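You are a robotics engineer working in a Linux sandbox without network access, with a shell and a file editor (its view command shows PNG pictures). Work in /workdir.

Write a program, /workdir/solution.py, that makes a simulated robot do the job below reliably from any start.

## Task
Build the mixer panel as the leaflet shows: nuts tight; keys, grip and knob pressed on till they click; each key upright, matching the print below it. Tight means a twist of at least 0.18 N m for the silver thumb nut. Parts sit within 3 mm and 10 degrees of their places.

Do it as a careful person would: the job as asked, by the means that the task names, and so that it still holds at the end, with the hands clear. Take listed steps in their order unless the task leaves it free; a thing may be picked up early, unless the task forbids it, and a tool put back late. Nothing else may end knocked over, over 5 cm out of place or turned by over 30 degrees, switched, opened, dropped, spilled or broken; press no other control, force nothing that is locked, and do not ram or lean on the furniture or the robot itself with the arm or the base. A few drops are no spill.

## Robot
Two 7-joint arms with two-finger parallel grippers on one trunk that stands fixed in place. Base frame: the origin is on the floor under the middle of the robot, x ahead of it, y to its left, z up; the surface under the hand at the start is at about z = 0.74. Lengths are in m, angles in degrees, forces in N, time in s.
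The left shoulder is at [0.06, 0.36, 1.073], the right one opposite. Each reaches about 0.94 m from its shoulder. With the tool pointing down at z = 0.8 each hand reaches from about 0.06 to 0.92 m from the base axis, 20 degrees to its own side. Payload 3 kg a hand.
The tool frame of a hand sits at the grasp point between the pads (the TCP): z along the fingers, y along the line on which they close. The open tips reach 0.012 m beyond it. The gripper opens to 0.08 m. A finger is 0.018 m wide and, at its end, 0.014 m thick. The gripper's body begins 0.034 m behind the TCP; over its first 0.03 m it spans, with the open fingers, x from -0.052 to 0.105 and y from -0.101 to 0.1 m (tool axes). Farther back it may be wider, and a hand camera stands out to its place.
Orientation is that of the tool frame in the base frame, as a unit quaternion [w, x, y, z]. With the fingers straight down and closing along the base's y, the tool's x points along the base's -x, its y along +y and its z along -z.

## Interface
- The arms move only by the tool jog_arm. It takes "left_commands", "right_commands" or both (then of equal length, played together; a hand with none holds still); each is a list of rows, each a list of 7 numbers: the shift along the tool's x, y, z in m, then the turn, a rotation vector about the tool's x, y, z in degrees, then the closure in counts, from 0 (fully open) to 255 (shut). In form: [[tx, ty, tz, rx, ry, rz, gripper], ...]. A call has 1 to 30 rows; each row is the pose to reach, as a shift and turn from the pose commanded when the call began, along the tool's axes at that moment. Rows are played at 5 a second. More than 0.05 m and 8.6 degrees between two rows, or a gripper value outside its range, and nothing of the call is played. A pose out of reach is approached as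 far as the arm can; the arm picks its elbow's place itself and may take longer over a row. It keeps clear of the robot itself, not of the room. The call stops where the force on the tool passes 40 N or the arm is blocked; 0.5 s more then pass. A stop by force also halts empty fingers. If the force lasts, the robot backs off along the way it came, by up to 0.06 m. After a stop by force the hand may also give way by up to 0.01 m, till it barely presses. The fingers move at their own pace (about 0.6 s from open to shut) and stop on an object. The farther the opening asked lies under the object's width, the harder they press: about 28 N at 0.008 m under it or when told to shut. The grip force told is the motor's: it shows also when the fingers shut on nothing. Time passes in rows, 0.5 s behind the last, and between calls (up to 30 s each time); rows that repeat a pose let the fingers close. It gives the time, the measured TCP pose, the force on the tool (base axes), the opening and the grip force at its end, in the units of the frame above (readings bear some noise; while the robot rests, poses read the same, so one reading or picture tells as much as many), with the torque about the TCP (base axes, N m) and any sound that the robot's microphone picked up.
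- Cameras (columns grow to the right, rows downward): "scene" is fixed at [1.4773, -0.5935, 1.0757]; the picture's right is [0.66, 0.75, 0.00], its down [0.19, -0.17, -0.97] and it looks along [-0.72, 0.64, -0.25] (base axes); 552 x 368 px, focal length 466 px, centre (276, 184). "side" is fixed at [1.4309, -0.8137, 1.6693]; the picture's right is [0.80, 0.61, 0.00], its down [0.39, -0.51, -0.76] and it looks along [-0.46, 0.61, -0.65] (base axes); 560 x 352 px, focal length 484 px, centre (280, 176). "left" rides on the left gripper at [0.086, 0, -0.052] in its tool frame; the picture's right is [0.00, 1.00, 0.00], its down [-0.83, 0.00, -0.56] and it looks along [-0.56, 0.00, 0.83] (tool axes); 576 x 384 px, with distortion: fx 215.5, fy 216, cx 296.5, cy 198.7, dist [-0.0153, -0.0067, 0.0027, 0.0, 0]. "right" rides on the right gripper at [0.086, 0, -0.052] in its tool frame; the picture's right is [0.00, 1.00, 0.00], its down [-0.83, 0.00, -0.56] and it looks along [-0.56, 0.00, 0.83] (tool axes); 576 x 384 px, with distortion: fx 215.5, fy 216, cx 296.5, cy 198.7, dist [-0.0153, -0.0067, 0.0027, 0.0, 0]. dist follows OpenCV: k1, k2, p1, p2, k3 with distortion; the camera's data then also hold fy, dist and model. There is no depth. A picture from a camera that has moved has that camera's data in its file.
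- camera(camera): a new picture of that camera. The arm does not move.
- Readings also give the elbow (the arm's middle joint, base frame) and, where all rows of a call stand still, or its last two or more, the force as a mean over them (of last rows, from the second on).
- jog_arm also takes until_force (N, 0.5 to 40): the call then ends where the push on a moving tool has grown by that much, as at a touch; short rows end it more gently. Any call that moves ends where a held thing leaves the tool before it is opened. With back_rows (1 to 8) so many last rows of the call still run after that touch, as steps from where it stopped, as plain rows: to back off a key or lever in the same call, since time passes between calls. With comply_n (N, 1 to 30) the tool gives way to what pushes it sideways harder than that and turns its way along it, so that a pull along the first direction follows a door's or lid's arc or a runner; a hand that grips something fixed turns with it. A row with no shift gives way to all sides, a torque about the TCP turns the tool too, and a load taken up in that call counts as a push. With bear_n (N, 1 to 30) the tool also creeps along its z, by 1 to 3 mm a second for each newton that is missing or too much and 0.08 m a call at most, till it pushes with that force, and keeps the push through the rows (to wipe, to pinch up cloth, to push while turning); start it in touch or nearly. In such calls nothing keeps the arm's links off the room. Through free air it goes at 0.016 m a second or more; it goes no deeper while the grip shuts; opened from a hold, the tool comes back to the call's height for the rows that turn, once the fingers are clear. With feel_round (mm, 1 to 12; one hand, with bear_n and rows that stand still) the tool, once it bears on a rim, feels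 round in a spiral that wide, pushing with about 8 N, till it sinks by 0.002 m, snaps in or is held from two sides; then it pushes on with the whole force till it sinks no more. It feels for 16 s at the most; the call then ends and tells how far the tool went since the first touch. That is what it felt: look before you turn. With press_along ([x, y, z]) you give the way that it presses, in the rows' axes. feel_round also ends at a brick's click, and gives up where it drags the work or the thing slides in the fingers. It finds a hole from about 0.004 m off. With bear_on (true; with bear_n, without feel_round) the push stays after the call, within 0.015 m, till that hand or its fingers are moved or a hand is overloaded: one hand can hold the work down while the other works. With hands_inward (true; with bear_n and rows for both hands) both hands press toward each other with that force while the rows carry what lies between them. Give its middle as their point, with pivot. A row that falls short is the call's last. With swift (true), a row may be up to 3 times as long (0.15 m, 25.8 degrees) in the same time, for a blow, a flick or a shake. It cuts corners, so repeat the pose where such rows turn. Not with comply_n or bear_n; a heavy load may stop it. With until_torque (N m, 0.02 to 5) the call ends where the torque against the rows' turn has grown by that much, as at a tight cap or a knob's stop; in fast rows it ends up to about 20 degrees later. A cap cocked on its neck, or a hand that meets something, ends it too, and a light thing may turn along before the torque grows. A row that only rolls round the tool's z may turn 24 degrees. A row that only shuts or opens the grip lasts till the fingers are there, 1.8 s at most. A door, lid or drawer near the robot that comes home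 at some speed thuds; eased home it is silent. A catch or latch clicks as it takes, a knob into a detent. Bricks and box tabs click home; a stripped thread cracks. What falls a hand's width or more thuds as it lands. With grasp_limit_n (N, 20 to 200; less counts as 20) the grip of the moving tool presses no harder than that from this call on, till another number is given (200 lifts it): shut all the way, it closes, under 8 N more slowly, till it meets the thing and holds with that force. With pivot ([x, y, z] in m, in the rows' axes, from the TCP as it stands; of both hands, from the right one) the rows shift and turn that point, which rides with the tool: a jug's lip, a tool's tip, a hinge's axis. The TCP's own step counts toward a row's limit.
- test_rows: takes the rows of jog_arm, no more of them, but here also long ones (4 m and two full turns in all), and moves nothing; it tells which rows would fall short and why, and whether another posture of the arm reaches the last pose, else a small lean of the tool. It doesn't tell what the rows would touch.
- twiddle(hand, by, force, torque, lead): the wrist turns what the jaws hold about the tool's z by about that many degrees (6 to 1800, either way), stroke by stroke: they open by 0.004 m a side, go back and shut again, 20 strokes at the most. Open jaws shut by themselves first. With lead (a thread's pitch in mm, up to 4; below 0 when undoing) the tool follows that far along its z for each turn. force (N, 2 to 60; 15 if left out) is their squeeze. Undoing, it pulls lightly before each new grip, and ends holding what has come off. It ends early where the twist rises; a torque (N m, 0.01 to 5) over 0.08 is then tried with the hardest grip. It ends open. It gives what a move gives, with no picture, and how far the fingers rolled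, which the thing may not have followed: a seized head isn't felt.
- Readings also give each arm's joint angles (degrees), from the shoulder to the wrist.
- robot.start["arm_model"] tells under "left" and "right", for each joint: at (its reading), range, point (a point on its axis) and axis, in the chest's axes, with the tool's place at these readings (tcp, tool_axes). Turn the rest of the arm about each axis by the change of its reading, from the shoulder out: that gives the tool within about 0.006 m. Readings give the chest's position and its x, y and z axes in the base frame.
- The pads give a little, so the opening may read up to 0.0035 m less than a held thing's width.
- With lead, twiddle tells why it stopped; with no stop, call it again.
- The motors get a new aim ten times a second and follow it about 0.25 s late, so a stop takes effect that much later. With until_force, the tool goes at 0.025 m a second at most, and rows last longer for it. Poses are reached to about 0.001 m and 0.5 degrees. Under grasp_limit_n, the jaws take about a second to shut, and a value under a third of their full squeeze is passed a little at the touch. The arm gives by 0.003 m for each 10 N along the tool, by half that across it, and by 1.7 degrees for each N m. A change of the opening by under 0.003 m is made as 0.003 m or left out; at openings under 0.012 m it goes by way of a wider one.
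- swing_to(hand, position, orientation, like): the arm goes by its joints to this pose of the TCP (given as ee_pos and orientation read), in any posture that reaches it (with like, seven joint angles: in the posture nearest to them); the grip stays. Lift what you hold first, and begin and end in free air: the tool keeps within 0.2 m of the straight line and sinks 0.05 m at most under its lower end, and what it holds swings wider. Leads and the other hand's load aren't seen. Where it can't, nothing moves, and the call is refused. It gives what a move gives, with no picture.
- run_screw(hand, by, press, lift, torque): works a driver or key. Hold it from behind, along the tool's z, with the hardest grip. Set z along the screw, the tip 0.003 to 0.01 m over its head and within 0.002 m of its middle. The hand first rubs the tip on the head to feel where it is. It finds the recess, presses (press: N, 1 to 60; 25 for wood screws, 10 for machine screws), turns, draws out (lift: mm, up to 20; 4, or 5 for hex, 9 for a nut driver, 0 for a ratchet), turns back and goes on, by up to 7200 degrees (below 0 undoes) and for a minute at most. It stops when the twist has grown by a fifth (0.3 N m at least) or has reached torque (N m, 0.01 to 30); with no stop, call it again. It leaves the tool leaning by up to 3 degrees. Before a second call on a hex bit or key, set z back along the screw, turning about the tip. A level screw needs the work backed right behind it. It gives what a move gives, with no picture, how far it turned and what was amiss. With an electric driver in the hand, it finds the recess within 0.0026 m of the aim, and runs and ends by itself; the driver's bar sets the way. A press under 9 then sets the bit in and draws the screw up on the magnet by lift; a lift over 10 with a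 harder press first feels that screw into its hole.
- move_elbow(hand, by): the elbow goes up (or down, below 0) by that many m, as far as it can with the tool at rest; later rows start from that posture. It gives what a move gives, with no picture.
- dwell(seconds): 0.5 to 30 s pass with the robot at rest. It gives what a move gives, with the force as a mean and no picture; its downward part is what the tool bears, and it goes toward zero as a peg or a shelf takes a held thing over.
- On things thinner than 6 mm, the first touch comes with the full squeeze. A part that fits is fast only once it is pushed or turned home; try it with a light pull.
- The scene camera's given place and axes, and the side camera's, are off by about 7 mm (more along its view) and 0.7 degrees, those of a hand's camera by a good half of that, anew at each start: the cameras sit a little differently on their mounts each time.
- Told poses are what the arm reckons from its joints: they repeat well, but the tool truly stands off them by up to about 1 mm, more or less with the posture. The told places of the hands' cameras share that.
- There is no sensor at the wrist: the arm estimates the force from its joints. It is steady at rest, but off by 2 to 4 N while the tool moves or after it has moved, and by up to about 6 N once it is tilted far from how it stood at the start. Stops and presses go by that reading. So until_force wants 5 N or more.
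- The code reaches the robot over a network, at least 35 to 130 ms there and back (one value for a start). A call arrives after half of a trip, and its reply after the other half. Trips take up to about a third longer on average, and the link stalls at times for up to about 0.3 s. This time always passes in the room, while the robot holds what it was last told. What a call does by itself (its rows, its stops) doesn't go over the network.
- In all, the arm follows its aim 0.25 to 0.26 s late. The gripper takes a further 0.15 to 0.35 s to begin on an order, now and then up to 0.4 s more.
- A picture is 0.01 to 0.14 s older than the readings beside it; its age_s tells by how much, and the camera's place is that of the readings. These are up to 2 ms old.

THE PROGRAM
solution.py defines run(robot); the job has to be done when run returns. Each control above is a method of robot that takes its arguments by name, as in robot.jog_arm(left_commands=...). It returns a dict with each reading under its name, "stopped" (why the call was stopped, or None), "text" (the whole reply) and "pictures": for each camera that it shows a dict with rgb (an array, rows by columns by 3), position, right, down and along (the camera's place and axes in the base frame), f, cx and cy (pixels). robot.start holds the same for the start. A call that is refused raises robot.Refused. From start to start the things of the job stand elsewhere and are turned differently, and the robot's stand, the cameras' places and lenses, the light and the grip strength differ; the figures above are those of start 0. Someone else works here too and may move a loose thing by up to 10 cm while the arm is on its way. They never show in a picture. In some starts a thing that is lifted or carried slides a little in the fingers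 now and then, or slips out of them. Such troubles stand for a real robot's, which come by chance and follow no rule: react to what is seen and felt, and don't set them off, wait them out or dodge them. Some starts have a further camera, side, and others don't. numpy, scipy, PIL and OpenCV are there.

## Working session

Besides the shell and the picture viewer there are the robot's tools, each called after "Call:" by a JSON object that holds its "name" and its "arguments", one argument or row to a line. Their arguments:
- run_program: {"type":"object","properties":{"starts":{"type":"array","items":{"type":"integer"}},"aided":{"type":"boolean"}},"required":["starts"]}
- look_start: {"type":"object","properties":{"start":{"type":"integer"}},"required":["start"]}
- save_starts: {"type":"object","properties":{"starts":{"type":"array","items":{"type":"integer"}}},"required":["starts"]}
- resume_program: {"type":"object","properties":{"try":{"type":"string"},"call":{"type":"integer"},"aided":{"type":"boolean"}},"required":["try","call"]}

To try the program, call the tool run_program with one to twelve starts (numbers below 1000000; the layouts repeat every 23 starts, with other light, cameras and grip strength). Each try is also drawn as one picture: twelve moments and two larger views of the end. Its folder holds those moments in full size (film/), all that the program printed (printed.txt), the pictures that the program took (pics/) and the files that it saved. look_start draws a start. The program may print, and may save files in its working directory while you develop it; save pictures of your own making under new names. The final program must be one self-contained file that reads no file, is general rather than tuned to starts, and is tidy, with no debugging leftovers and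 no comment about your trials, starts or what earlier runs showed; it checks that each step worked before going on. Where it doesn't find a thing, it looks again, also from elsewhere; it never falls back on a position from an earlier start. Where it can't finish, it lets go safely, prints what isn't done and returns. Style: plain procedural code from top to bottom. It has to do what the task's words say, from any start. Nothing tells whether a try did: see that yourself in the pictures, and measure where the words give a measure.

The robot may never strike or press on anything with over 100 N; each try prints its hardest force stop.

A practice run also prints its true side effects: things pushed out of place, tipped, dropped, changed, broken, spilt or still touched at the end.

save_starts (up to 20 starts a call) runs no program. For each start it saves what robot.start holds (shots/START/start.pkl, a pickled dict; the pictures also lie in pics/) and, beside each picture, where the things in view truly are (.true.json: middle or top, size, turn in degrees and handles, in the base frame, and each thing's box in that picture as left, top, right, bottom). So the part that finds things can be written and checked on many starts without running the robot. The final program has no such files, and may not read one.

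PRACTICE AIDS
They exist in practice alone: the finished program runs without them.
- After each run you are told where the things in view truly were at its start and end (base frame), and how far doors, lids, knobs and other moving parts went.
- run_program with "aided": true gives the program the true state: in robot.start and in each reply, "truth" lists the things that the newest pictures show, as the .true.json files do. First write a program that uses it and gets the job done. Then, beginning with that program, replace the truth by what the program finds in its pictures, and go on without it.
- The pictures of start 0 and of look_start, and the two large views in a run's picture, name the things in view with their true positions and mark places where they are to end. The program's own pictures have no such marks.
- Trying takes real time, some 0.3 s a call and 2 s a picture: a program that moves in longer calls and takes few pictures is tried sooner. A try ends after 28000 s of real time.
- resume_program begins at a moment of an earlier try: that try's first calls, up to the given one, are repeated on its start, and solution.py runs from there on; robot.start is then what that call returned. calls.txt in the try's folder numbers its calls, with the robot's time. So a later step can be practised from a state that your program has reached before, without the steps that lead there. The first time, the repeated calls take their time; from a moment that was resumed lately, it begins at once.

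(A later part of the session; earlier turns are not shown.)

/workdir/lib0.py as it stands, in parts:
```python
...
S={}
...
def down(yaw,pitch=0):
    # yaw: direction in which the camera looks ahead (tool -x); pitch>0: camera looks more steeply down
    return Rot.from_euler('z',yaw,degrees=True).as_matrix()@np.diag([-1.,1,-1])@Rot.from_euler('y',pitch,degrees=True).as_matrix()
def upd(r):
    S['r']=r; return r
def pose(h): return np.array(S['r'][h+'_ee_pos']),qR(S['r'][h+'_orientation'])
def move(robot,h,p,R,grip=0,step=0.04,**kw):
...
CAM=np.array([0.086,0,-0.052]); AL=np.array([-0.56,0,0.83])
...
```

View /workdir/v/a.png

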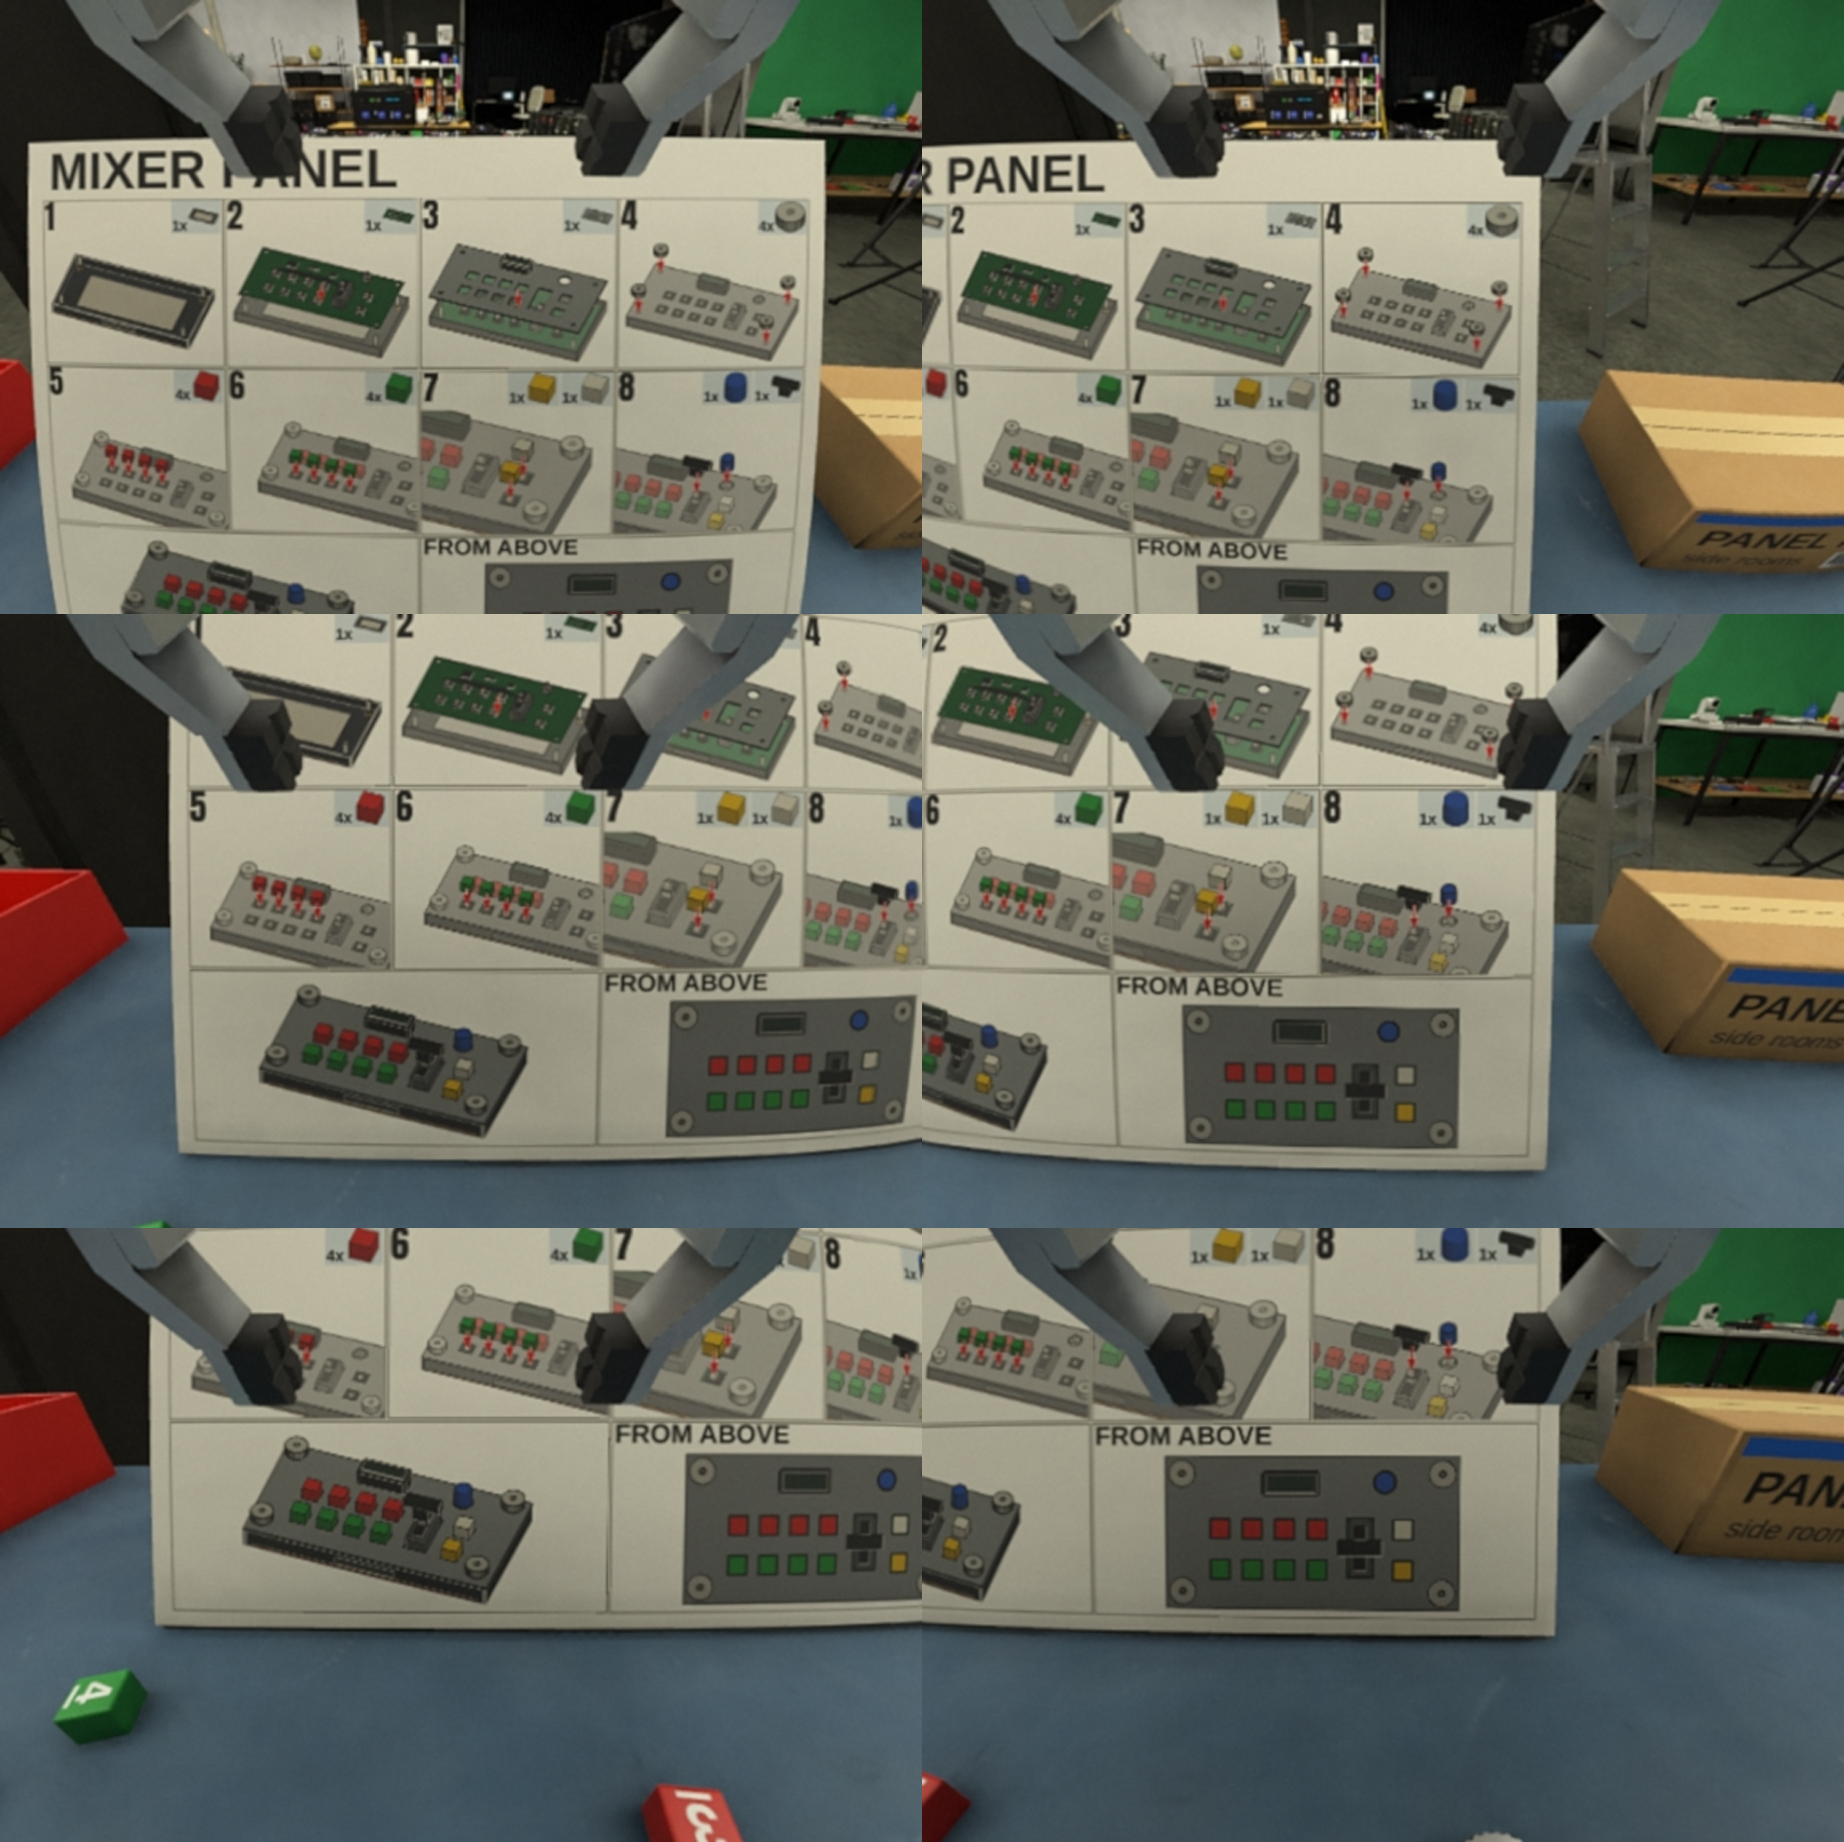

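View /workdir/v/b.png

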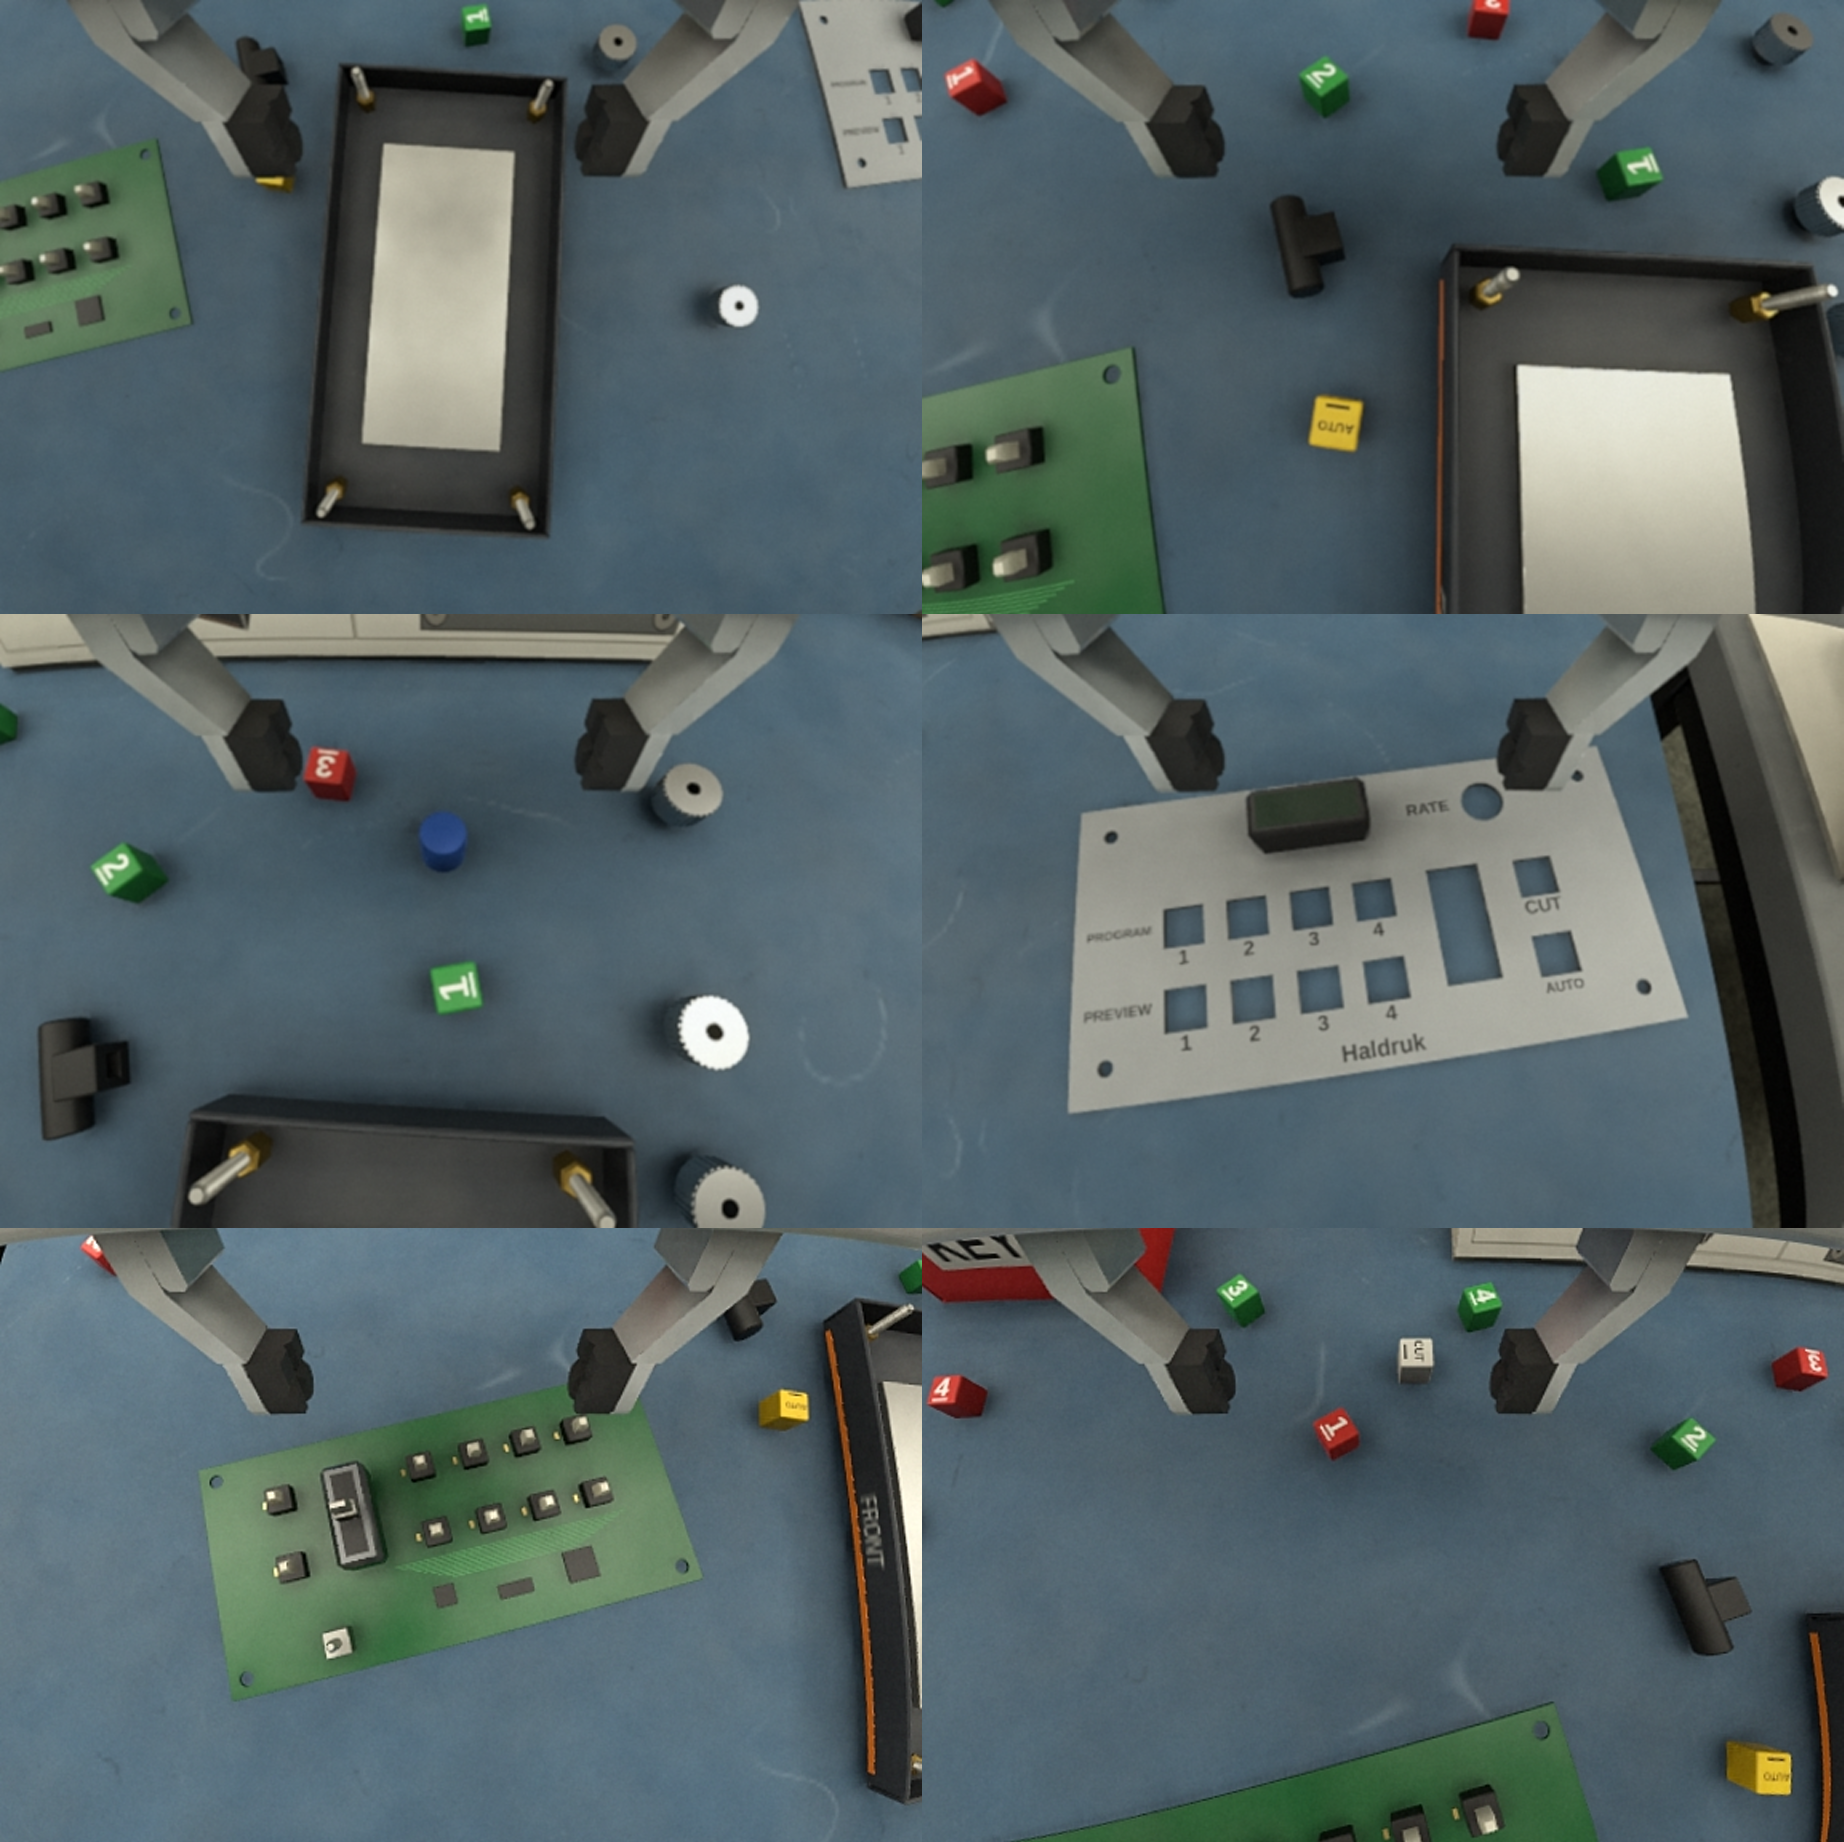

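```bash
cd /workdir
cat lib0.py > solution.py; cat >> solution.py <<'E'
import builtins
LOG=open('log.txt','w')
def print(*a): builtins.print(*a,file=LOG,flush=True)
def rel(robot,h,rows,**kw):
    p0,R0=pose(h)
    r=upd(robot.jog_arm(**{h+'_commands':rows},**kw)); p1,R1=pose(h)
    print('rel',rows[-1],len(rows),'->',np.round(R0.T@(p1-p0)*1000,1),np.round(np.degrees(Rot.from_matrix(R0.T@R1).as_rotvec()),2),r[h+'_wrist_force'],r['clock'])
def run(robot):
    upd(robot.start)
    move(robot,'left',[0.5,0.35,1.05],down(0))
    h='right'
    move(robot,h,[0.65,-0.62,0.95],down(0))
    for k in range(3): rel(robot,h,[[0,0,0,0,0,0,0]])
    for d in (0.0003,0.0003,0.0003,-0.0003,-0.0003,0.001,-0.001,0.003,-0.003): rel(robot,h,[[d,0,0,0,0,0,0]])
    for d in (0.0003,0.0003,0.0003,-0.0003,-0.0003,0.001,-0.001,0.003,-0.003): rel(robot,h,[[0,d,0,0,0,0,0]])
    for d in (0.2,0.2,0.2,-0.2,-0.2,1,-1,3,-3): rel(robot,h,[[0,0,0,0,0,d,0]])
    for d in (0.2,0.2,0.2,-0.2,-0.2,1,-1): rel(robot,h,[[0,0,0,0,d,0,0]])
    n=0
    for tgt,views in (([0.66,-0.664,0.74],[(0.2,0,25),(0.2,60,10),(0.2,120,10),(0.2,180,10),(0.2,90,0),(0.15,0,0),(0.2,-60,10),(0.2,-110,10),(0.28,0,20)]),
                     ([0.506,-0.232,0.74],[(0.22,0,25),(0.22,-90,10),(0.2,90,0),(0.22,90,25),(0.22,180,10),(0.2,100,-10)]),
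                     ([0.65,-0.13,0.745],[(0.14,90,0),(0.14,0,0),(0.14,-80,0)]),
                     ([0.73,-0.27,0.745],[(0.14,0,0),(0.14,90,0)]),([0.64,-0.35,0.745],[(0.14,0,0),(0.14,90,0)])):
        for d,yaw,pit in views:
            R=down(yaw,pit); c=np.array(tgt)-d*(R@AL); p=c-R@CAM; p[2]=max(p[2],0.81)
            p0,R0=pose(h); y0=np.degrees(np.arctan2(R0[1,1],R0[0,1]))-90
            y0=(y0+130)%360-130
            if abs(y0-yaw)>150: move(robot,h,(p+p0)/2+[0,0,0.03],down((y0+yaw)/2))
            move(robot,h,p,R); rd=S['r']
            r=robot.camera(camera=h); pickle.dump((rd,r['pictures'][h]),open(f'c{n:02d}.pkl','wb')); n+=1
    move(robot,h,[0.6,-0.45,1.0],down(0))
    h='left'
    for d,yaw,pit in [(0.2,0,25),(0.2,60,10),(0.16,0,0),(0.2,-70,10),(0.16,-76,0),(0.2,-170,10)]:
        R=down(yaw,pit); c=np.array([0.518,0.089,0.74])-d*(R@AL); p=c-R@CAM; p[2]=max(p[2],0.82)
        move(robot,h,p,R); rd=S['r']
        r=robot.camera(camera=h); pickle.dump((rd,r['pictures'][h]),open(f'c{n:02d}.pkl','wb')); n+=1
    move(robot,h,[0.55,0.15,0.95],down(-90,-40))
    for p,R in (([0.55,-0.15,1.0],down(0)),([0.55,-0.17,1.0],down(90))):
        move(robot,'right',p,R); rd=S['r']
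        r=robot.camera(camera=h); pickle.dump((rd,r['pictures'][h]),open(f'c{n:02d}.pkl','wb')); n+=1
E
```

```text
(no output)
```

Call:
{"name": "run_program", "arguments": {
  "starts": [4],
  "aided": true
}}

```text
start 4: the program ran to its end; ended at 124 s after 102 calls; force stops 0; side effects: none; picture: runs/006_start4/film.png
truly, at the start (base frame, m): panel chassis middle [0.506, -0.232, 0.76], turned 177.0 degrees; circuit board middle [0.518, 0.089, 0.763], turned 104.0 degrees; face plate middle [0.679, -0.664, 0.752], turned -82.0 degrees; silver thumb nut middle [0.678, -0.354, 0.748], turned -18.0 degrees; silver thumb nut middle [0.619, -0.351, 0.748], turned 152.0 degrees; silver thumb nut middle [0.497, -0.428, 0.748], turned -134.0 degrees; silver thumb nut middle [0.781, -0.364, 0.748], turned -54.0 degrees; red key cap middle [0.751, 0.075, 0.748], turned -149.0 degrees; red key cap middle [0.702, 0.319, 0.748], turned -34.0 degrees; red key cap middle [0.795, -0.199, 0.748], turned 82.0 degrees; red key cap middle [0.777, 0.294, 0.748], turned -88.0 degrees; green key cap middle [0.696, -0.257, 0.748], turned 10.0 degrees; green key cap middle [0.746, -0.111, 0.748], turned -139.0 degrees; green key cap middle [0.838, 0.134, 0.748], turned -138.0 degrees; green key cap middle [0.833, -0.007, 0.748], turned -163.0 degrees; white key cap middle [0.796, 0.032, 0.748], turned -180.0 degrees
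truly, at the end (base frame, m): panel chassis middle [0.506, -0.232, 0.76], turned 177.0 degrees; circuit board middle [0.518, 0.089, 0.763], turned 104.0 degrees; face plate middle [0.679, -0.664, 0.752], turned -82.0 degrees; silver thumb nut middle [0.678, -0.354, 0.748], turned -18.0 degrees; silver thumb nut middle [0.619, -0.351, 0.748], turned 152.0 degrees; silver thumb nut middle [0.497, -0.428, 0.748], turned -134.0 degrees; silver thumb nut middle [0.781, -0.364, 0.748], turned -54.0 degrees; red key cap middle [0.751, 0.075, 0.748], turned -149.0 degrees; red key cap middle [0.702, 0.319, 0.748], turned -34.0 degrees; red key cap middle [0.795, -0.199, 0.748], turned 82.0 degrees; red key cap middle [0.777, 0.294, 0.748], turned -88.0 degrees; green key cap middle [0.696, -0.257, 0.748], turned 10.0 degrees; green key cap middle [0.746, -0.111, 0.748], turned -139.0 degrees; green key cap middle [0.838, 0.134, 0.748], turned -138.0 degrees; green key cap middle [0.833, -0.007, 0.748], turned -163.0 degrees; white key cap middle [0.796, 0.032, 0.748], turned -180.0 degrees
```

```bash
cd /workdir; cut -c1-150 runs/006*/log.txt
```

```text
move left [0.5  0.35 1.05] err [-0.6  0.6  0.5] 0.23 None [] 1.8 [8.5, -17.4, -7.0, 140.6, -2.3, 56.7, 3.0]
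move right [ 0.65 -0.62  0.95] err [0.  0.6 0.6] 0.11 None [] 3.9 [-17.3, 24.1, -7.2, 104.0, 3.8, 52.3, -26.2]
rel [0, 0, 0, 0, 0, 0, 0] 1 -> [ 0.2 -0.6  0.5] [0.11 0.   0.  ] [1.3, 0.0, -2.0] 4.7
rel [0, 0, 0, 0, 0, 0, 0] 1 -> [0.1 0.1 0. ] [0. 0. 0.] [1.1, 0.0, -2.0] 5.5
rel [0, 0, 0, 0, 0, 0, 0] 1 -> [0. 0. 0.] [0. 0. 0.] [0.9, -0.2, -2.1] 6.3
rel [0.0003, 0, 0, 0, 0, 0, 0] 1 -> [0. 0. 0.] [0. 0. 0.] [1.1, 0.1, -2.1] 7.2
rel [0.0003, 0, 0, 0, 0, 0, 0] 1 -> [0. 0. 0.] [0. 0. 0.] [1.0, 0.0, -1.8] 8.2
rel [0.0003, 0, 0, 0, 0, 0, 0] 1 -> [0.9 0.3 0. ] [0. 0. 0.] [1.7, -0.5, -2.1] 9.0
rel [-0.0003, 0, 0, 0, 0, 0, 0] 1 -> [0.1 0.  0.1] [0. 0. 0.] [1.7, -0.5, -2.0] 9.8
rel [-0.0003, 0, 0, 0, 0, 0, 0] 1 -> [-1.  -0.2  0. ] [0. 0. 0.] [1.7, -0.1, -1.7] 10.7
rel [0.001, 0, 0, 0, 0, 0, 0] 1 -> [0.9 0.2 0.1] [0. 0. 0.] [2.0, -0.6, -1.8] 11.5
rel [-0.001, 0, 0, 0, 0, 0, 0] 1 -> [-0.6 -0.2 -0.2] [0. 0. 0.] [1.8, -0.7, -1.4] 12.3
rel [0.003, 0, 0, 0, 0, 0, 0] 1 -> [ 3.1 -0.1 -0.1] [0. 0. 0.] [1.8, -0.4, -1.1] 13.1
rel [-0.003, 0, 0, 0, 0, 0, 0] 1 -> [-2.9  0.3 -0.4] [0. 0. 0.] [1.1, -0.3, -1.3] 13.9
rel [0, 0.0003, 0, 0, 0, 0, 0] 1 -> [ 0.1 -0.1  0.1] [0. 0. 0.] [0.9, -0.4, -1.1] 14.7
rel [0, 0.0003, 0, 0, 0, 0, 0] 1 -> [0.  0.1 0. ] [0. 0. 0.] [1.0, -0.1, -1.4] 15.6
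rel [0, 0.0003, 0, 0, 0, 0, 0] 1 -> [-0.5  0.8  0.1] [0. 0. 0.] [1.0, -0.3, -1.1] 16.4
rel [0, -0.0003, 0, 0, 0, 0, 0] 1 -> [ 0.  -0.1 -0.1] [0. 0. 0.] [1.2, -0.2, -1.0] 17.2
rel [0, -0.0003, 0, 0, 0, 0, 0] 1 -> [ 0.4 -0.9  0. ] [0. 0. 0.] [1.7, -0.4, -1.2] 18.0
rel [0, 0.001, 0, 0, 0, 0, 0] 1 -> [-0.1  0.8 -0.1] [0. 0. 0.] [1.7, -0.7, -1.0] 18.9
rel [0, -0.001, 0, 0, 0, 0, 0] 1 -> [ 0.1 -1.   0. ] [0. 0. 0.] [1.6, -0.9, -0.6] 19.7
rel [0, 0.003, 0, 0, 0, 0, 0] 1 -> [-0.7  3.4 -0.2] [0. 0. 0.] [2.0, -1.4, 0.0] 20.5
rel [0, -0.003, 0, 0, 0, 0, 0] 1 -> [ 0.5 -2.7 -0.1] [0. 0. 0.] [1.8, -0.7, -0.4] 21.3
rel [0, 0, 0, 0, 0, 0.2, 0] 1 -> [ 0.  -0.1  0.1] [0. 0. 0.] [1.8, -0.5, -0.4] 22.1
rel [0, 0, 0, 0, 0, 0.2, 0] 1 -> [ 0.   0.  -0.1] [0.   0.   0.46] [1.5, -0.3, -0.9] 22.9
rel [0, 0, 0, 0, 0, 0.2, 0] 1 -> [0.  0.  0.1] [0. 0. 0.] [1.5, -0.3, -0.8] 23.7
rel [0, 0, 0, 0, 0, -0.2, 0] 1 -> [0. 0. 0.] [0. 0. 0.] [1.5, -0.4, -1.0] 24.5
rel [0, 0, 0, 0, 0, -0.2, 0] 1 -> [0. 0. 0.] [0. 0. 0.] [1.6, -0.4, -0.8] 25.3
rel [0, 0, 0, 0, 0, 1, 0] 1 -> [0. 0. 0.] [0.   0.   0.69] [1.2, -0.1, -0.8] 26.1
rel [0, 0, 0, 0, 0, -1, 0] 1 -> [0.  0.1 0. ] [ 0.    0.   -1.03] [1.2, 0.0, -0.4] 27.0
rel [0, 0, 0, 0, 0, 3, 0] 1 -> [-0.  -0.2 -0.1] [0.   0.   3.21] [0.8, -1.1, 0.3] 27.8
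rel [0, 0, 0, 0, 0, -3, 0] 1 -> [-0.1  0.2  0.2] [ 0.    0.   -3.32] [0.1, -1.1, 0.9] 28.7
rel [0, 0, 0, 0, 0.2, 0, 0] 1 -> [0.1 0.  0. ] [0.   0.   0.11] [-0.1, -1.1, 0.8] 29.5
rel [0, 0, 0, 0, 0.2, 0, 0] 1 -> [ 0.2 -0.   0. ] [-0.11  0.46 -0.  ] [-0.2, -0.7, 1.0] 30.3
rel [0, 0, 0, 0, 0.2, 0, 0] 1 -> [-0.3 -0.1 -0. ] [0. 0. 0.] [0.0, -0.7, 0.9] 31.1
rel [0, 0, 0, 0, -0.2, 0, 0] 1 -> [0. 0. 0.] [0. 0. 0.] [0.0, -0.8, 0.8] 31.9
rel [0, 0, 0, 0, -0.2, 0, 0] 1 -> [0. 0. 0.] [0. 0. 0.] [0.2, -0.8, 1.1] 32.8
rel [0, 0, 0, 0, 1, 0, 0] 1 -> [-0.2  0.  -0.2] [0.34 0.57 0.12] [-0.3, -0.6, 1.1] 33.6
rel [0, 0, 0, 0, -1, 0, 0] 1 -> [ 0.1 -0.5  0.5] [-0.23 -1.03 -0.11] [-0.1, -0.5, 1.1] 34.5
move right [ 0.6846 -0.664   0.8543] err [-0.5  0.6 -0.7] 0.39 None [] 36.1 [-17.8, 58.5, -9.4, 57.8, -2.1, 87.2, -23.6]
move right [ 0.6571 -0.669   0.8568] err [0.4 0.2 0.8] 0.3 None [] 38.4 [-25.3, 37.1, -0.2, 97.4, -13.5, 47.1, -76.5]
move right [ 0.6629 -0.669   0.8568] err [-0.4  0.3 -0.2] 0.22 None [] 40.8 [-37.7, 35.5, 12.0, 103.9, -22.1, 34.6, -130.8]
move right [ 0.6658 -0.664   0.8568] err [-0.1 -1.1  0. ] 0.33 None [] 43.0 [-56.4, 39.8, 31.2, 104.1, -25.4, 34.1, -192.8]
move right [ 0.66  -0.69   0.854] err [0.  0.2 0.1] 0.7 None [] 46.2 [-39.1, 39.7, 11.9, 94.5, -9.8, 47.2, -112.7]
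move right [ 0.662  -0.664   0.8125] err [ 0.4 -0.6 -0.2] 0.28 None [] 49.3 [-22.2, 41.9, -5.1, 97.0, 4.8, 41.4, -29.5]
move right [ 0.6571 -0.659   0.8568] err [-0.2  0.2 -0.4] 0.22 None [] 51.8 [-16.3, 40.9, -14.0, 90.6, 16.8, 59.0, 22.4]
move right [ 0.662  -0.6585  0.8568] err [-0.8  0.8 -0.3] 0.21 None [] 53.9 [-11.3, 39.4, -19.8, 96.0, 28.9, 51.6, 63.7]
move right [ 0.6552 -0.664   0.9337] err [ 0.  -0.4  0.6] 0.4 None [] 57.4 [-18.8, 41.0, -8.3, 76.5, -3.0, 80.6, -25.1]
move right [ 0.5275 -0.232   0.8741] err [-0.3  0.7 -1.5] 0.26 None [] 60.5 [7.4, 19.7, 6.3, 121.4, 3.9, 63.5, 11.4]
move right [ 0.506  -0.218   0.8751] err [ 1.3 -0.9 -0.1] 0.4 None [] 63.7 [15.0, 6.8, 1.6, 144.5, 21.3, 27.6, 87.9]
move right [ 0.5066 -0.2384  0.8945] err [-0.6  0.5  0.1] 0.37 None [] 66.8 [11.6, 3.4, 3.7, 144.5, -0.9, 32.1, 16.0]
move right [ 0.506 -0.258  0.854] err [-0.1 -0.9  0. ] 0.37 None [] 69.8 [2.9, 8.9, 9.3, 146.0, -3.2, 25.0, -75.1]
move right [ 0.506  -0.2105  0.8741] err [0.2 0.2 0.2] 0.36 None [] 71.4 [17.9, 12.2, 6.8, 134.3, -32.1, 49.7, -40.7]
move right [ 0.52   -0.232   0.8751] err [ 0.4  0.  -0.4] 0.41 None [] 74.5 [-2.7, 7.2, 16.6, 147.8, -15.2, 16.1, -152.4]
move right [ 0.5139 -0.2767  0.8478] err [-0.3  0.4  0.9] 0.57 None [] 77.5 [-5.1, 10.8, 14.0, 144.3, 16.3, 26.5, -105.4]
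move right [ 0.65   -0.1224  0.81  ] err [-0.9  0.1 -0.7] 0.3 None [] 79.5 [20.6, 36.6, 1.5, 107.2, -1.9, 36.5, -66.9]
move right [ 0.6576 -0.13    0.81  ] err [0.5 0.6 0.9] 0.11 None [] 82.6 [36.3, 38.5, -16.0, 105.6, 16.1, 38.1, 11.0]
move right [ 0.6513 -0.1375  0.81  ] err [ 0.2 -0.4 -0.6] 0.47 None [] 85.3 [48.7, 40.8, -29.4, 107.2, 30.5, 39.4, 81.3]
move right [ 0.7376 -0.27    0.81  ] err [ 0.1  0.8 -0.3] 0.47 None [] 88.2 [21.5, 44.9, -16.0, 93.7, 16.0, 44.0, -1.9]
move right [ 0.73   -0.2624  0.81  ] err [-0.4 -0.2  0.4] 0.38 None [] 91.5 [7.2, 42.1, 1.1, 96.7, -0.9, 40.9, -81.2]
move right [ 0.6476 -0.35    0.81  ] err [ 0.4 -0.8  0.5] 0.32 None [] 94.7 [18.8, 32.0, -17.4, 117.8, 17.4, 32.7, -10.9]
move right [ 0.64   -0.3424  0.81  ] err [ 0.1  0.  -0.3] 0.5 None [] 97.9 [2.9, 29.6, -1.0, 120.3, 0.3, 29.9, -88.4]
move right [ 0.6  -0.45  1.  ] err [0.1 0.2 0.4] 0.2 None [] 101.0 [7.6, 4.8, -17.3, 124.0, 1.7, 51.4, -10.5]
move left [0.5426 0.089  0.8543] err [-0.3 -0.5  0.4] 0.17 None [] 103.5 [20.6, 30.4, 6.1, 107.3, 8.4, 65.3, 21.5]
move left [0.5151 0.084  0.8568] err [0.5 0.1 0.2] 0.38 None [] 105.8 [30.1, 17.9, -0.3, 130.4, 19.1, 33.0, 74.0]
move left [0.5144 0.089  0.8208] err [-0.2  0.1 -0.4] 0.68 None [] 108.1 [28.1, 22.3, 2.5, 131.2, -2.8, 26.6, 32.3]
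move left [0.516  0.0945 0.8568] err [ 0.7  0.7 -0.3] 0.51 None [] 110.6 [18.9, 20.1, 12.4, 125.6, -14.8, 43.5, -27.8]
move left [0.5171 0.0925 0.8208] err [-0.5 -0.4  1.1] 0.71 None [] 111.8 [14.9, 22.8, 14.3, 131.3, -13.0, 26.7, -35.9]
move left [0.5237 0.09   0.8568] err [ 0.6 -0.6 -1. ] 0.49 None [] 114.9 [4.4, 19.2, 24.3, 133.2, -33.3, 25.2, -113.3]
move left [0.55 0.15 0.95] err [ 0.4  1.  -0.1] 0.42 None [] 118.0 [-29.7, 8.9, 45.6, 134.2, 53.3, 41.1, -116.6]
move right [ 0.55 -0.15  1.  ] err [0.5 0.3 0.8] 0.16 None [] 120.2 [23.4, 2.4, -0.2, 126.6, -0.2, 51.1, 23.4]
move right [ 0.55 -0.17  1.  ] err [-0.2 -0.3  0.3] 0.28 None [] 123.4 [20.2, 1.1, 0.9, 128.3, 0.3, 50.7, -69.3]
```

```bash
cd /workdir
python3 - <<'E'
import cv2,numpy as np,pickle
def g(n): return cv2.resize(pickle.load(open(f'runs/006_start4/c{n:02d}.pkl','rb'))[1]['rgb'][::-1,::-1,::-1],None,fx=1.5,fy=1.5,interpolation=cv2.INTER_CUBIC)
L=[g(n) for n in (28,29,15,16,17,24)]
cv2.imwrite('v/a.png',np.vstack([np.hstack(L[i:i+2]) for i in (0,2,4)]))
E
```

```text
(no output)
```

View /workdir/v/a.png

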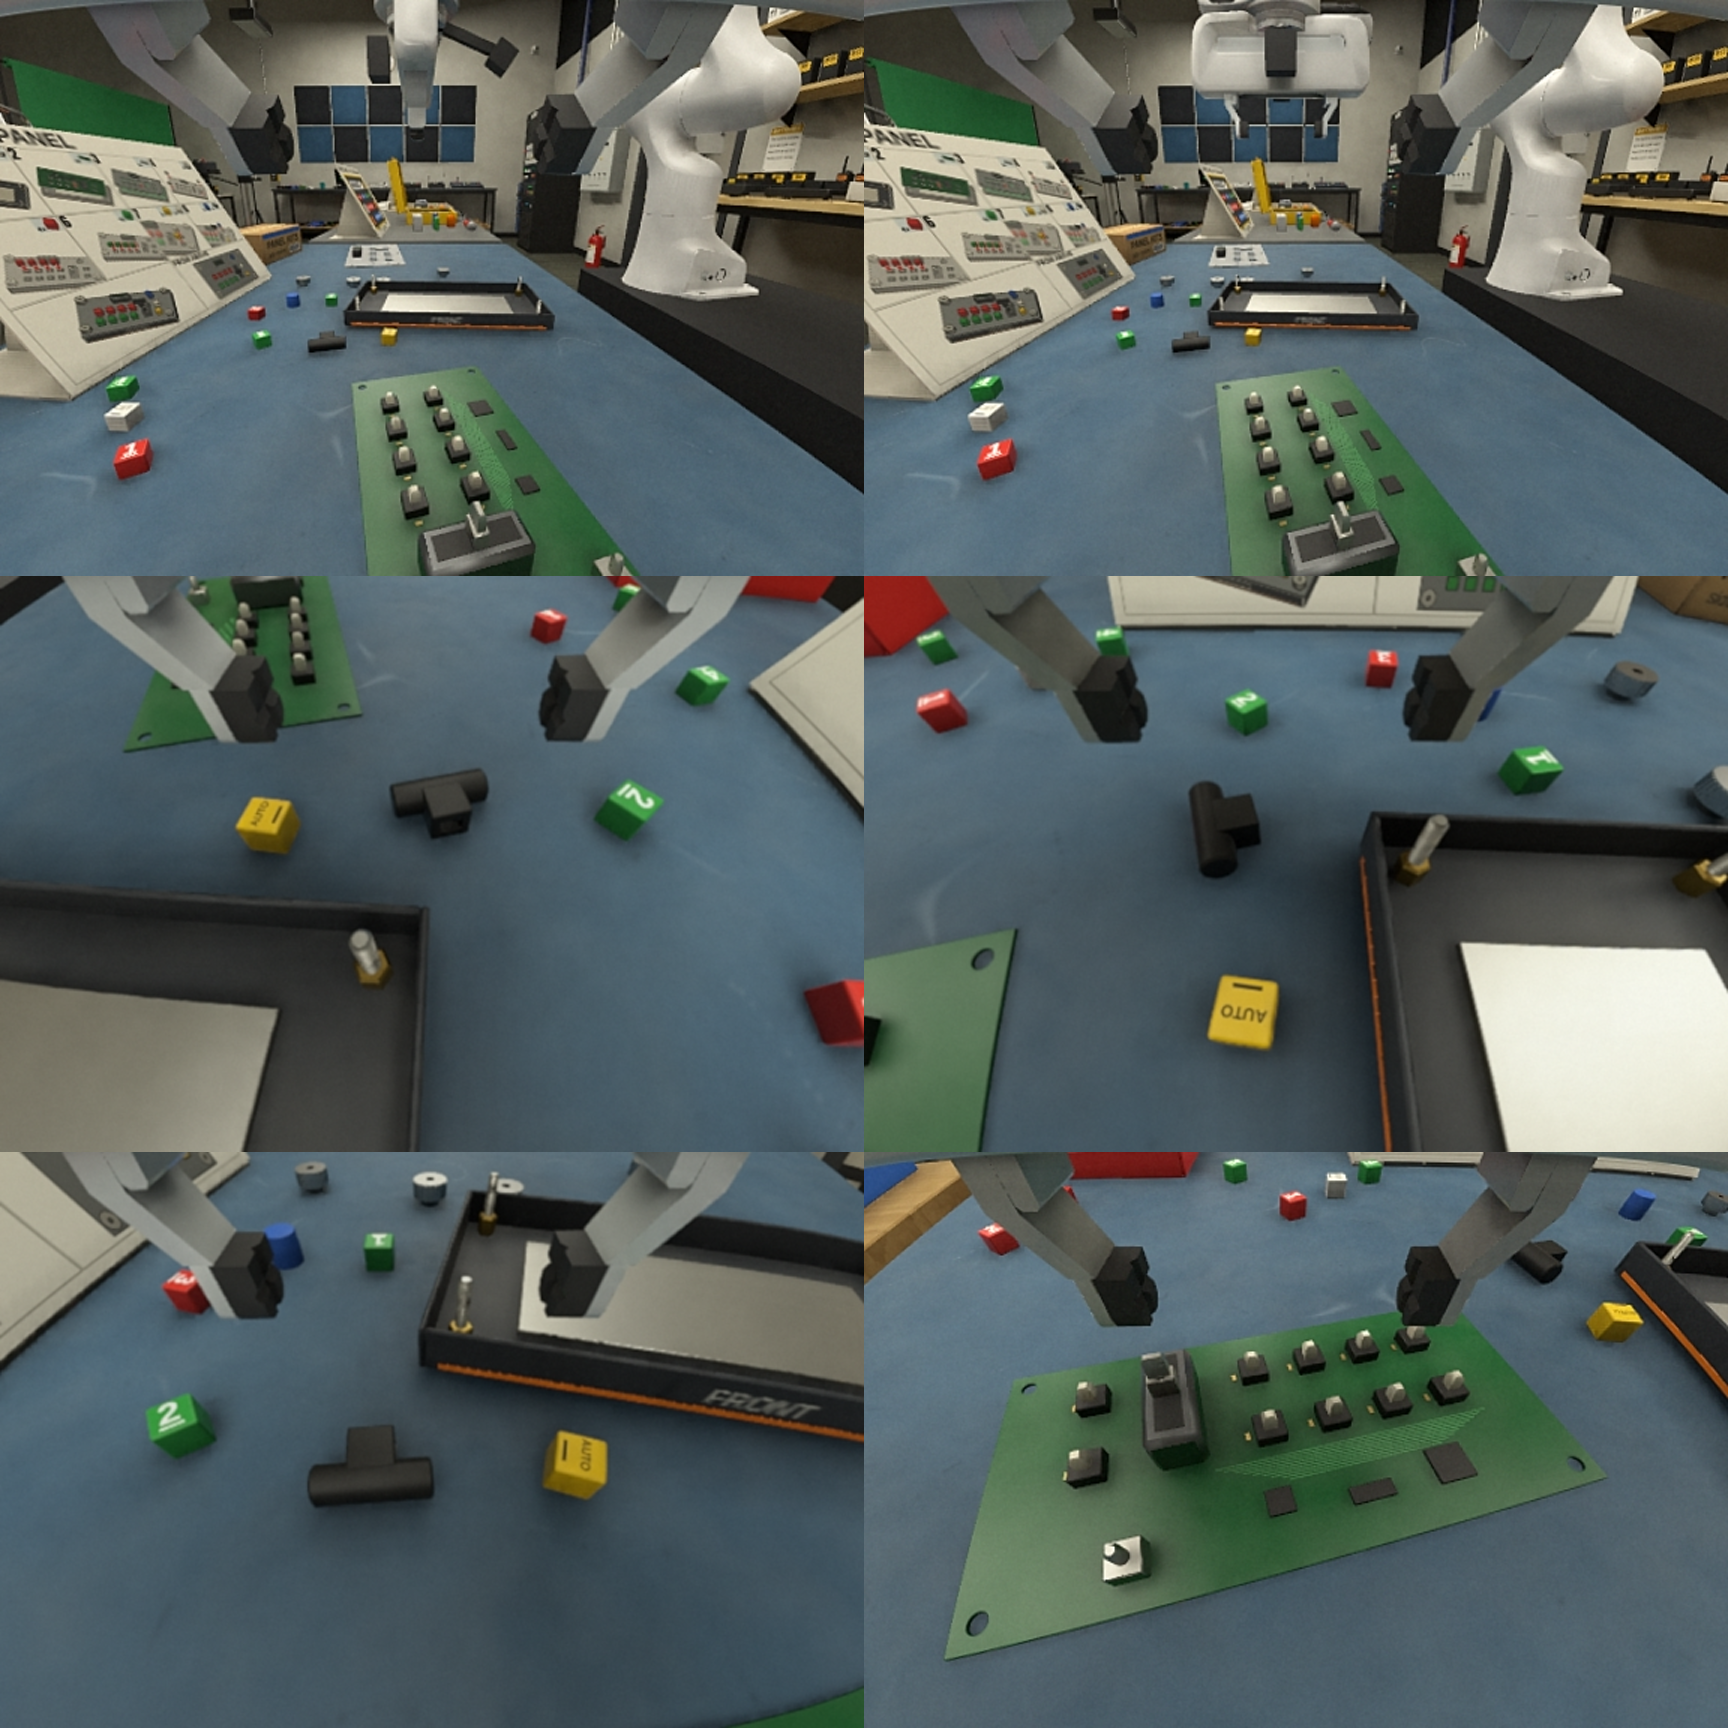

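```bash
cd /workdir; cat > vis0.py <<'E'
import numpy as np, cv2, pickle
from scipy.spatial.transform import Rotation as Rot
from scipy.ndimage import map_coordinates
def mkcam(p,corr=None):
    R=np.array([p['right'],p['down'],p['along']],float).T
    u,_,vt=np.linalg.svd(R); R=u@vt
    pos=np.array(p['position'],float)
    if corr is not None:
        pos=pos+R@corr[:3]; R=R@Rot.from_rotvec(corr[3:]).as_matrix()
    return dict(R=R,pos=pos,fx=p['f'],fy=p.get('fy',p['f']),cx=p['cx'],cy=p['cy'],dist=np.array(p.get('dist',np.zeros(5)),float),rgb=p['rgb'])
def project(c,P):
    Q=(np.asarray(P)-c['pos'])@c['R']
    z=np.maximum(Q[...,2],1e-3); x=Q[...,0]/z; y=Q[...,1]/z
    k1,k2,p1,p2,k3=c['dist']; r2=x*x+y*y; r2c=np.minimum(r2,4.5)
    g=1+k1*r2c+k2*r2c**2+k3*r2c**3
    u=x*g+2*p1*x*y+p2*(r2+2*x*x); v=y*g+p1*(r2+2*y*y)+2*p2*x*y
    return np.stack([c['fx']*u+c['cx'],c['fy']*v+c['cy']],-1)
def frame(x,y,yaw,z=0.74):
    T=np.eye(4); c,s=np.cos(yaw),np.sin(yaw); T[:2,:2]=[[c,-s],[s,c]]; T[:3,3]=[x,y,z]; return T
def tf(T,P): return np.asarray(P)@T[:3,:3].T+T[:3,3]
def ortho(c,T,x0,x1,y0,y1,res,z=0):
    xs=np.arange(x0,x1,res)+res/2; ys=np.arange(y1,y0,-res)-res/2
    X,Y=np.meshgrid(xs,ys); uv=project(c,tf(T,np.stack([X,Y,np.full_like(X,z)],-1))).astype(np.float32)
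    return cv2.remap(c['rgb'],uv[...,0],uv[...,1],cv2.INTER_CUBIC)
def grid(im,x0,x1,y0,y1,res,step=0.01):
    im=im.copy()
    for x in np.arange(np.ceil(x0/step),x1/step):
        u=int((x*step-x0)/res); cv2.line(im,(u,0),(u,8),(255,255,0),1); 
        if int(x)%2==0: cv2.putText(im,str(int(round(x*step*1000))),(u-10,20),0,0.35,(255,255,0))
    for y in np.arange(np.ceil(y0/step),y1/step):
        v=int((y1-y*step)/res); cv2.line(im,(0,v),(8,v),(255,255,0),1); cv2.putText(im,str(int(round(y*step*1000))),(10,v+3),0,0.35,(255,255,0))
    return im
def load(n,run='006_start4'): return pickle.load(open(f'/workdir/runs/{run}/c{n:02d}.pkl','rb'))
E
python3 - <<'E'
from vis0 import *
B=(-0.16,0.16,-0.09,0.09,0.00025)
a=ortho(mkcam(load(0)[1]),frame(0.679,-0.664,np.radians(-82)),*B,z=0.002)
b=ortho(mkcam(load(22)[1]),frame(0.518,0.089,np.radians(104)),*B,z=0.0016)
cv2.imwrite('v/a.png',np.vstack([grid(a,*B),grid(b,*B)])[...,::-1])
E
```

```text
(no output)
```

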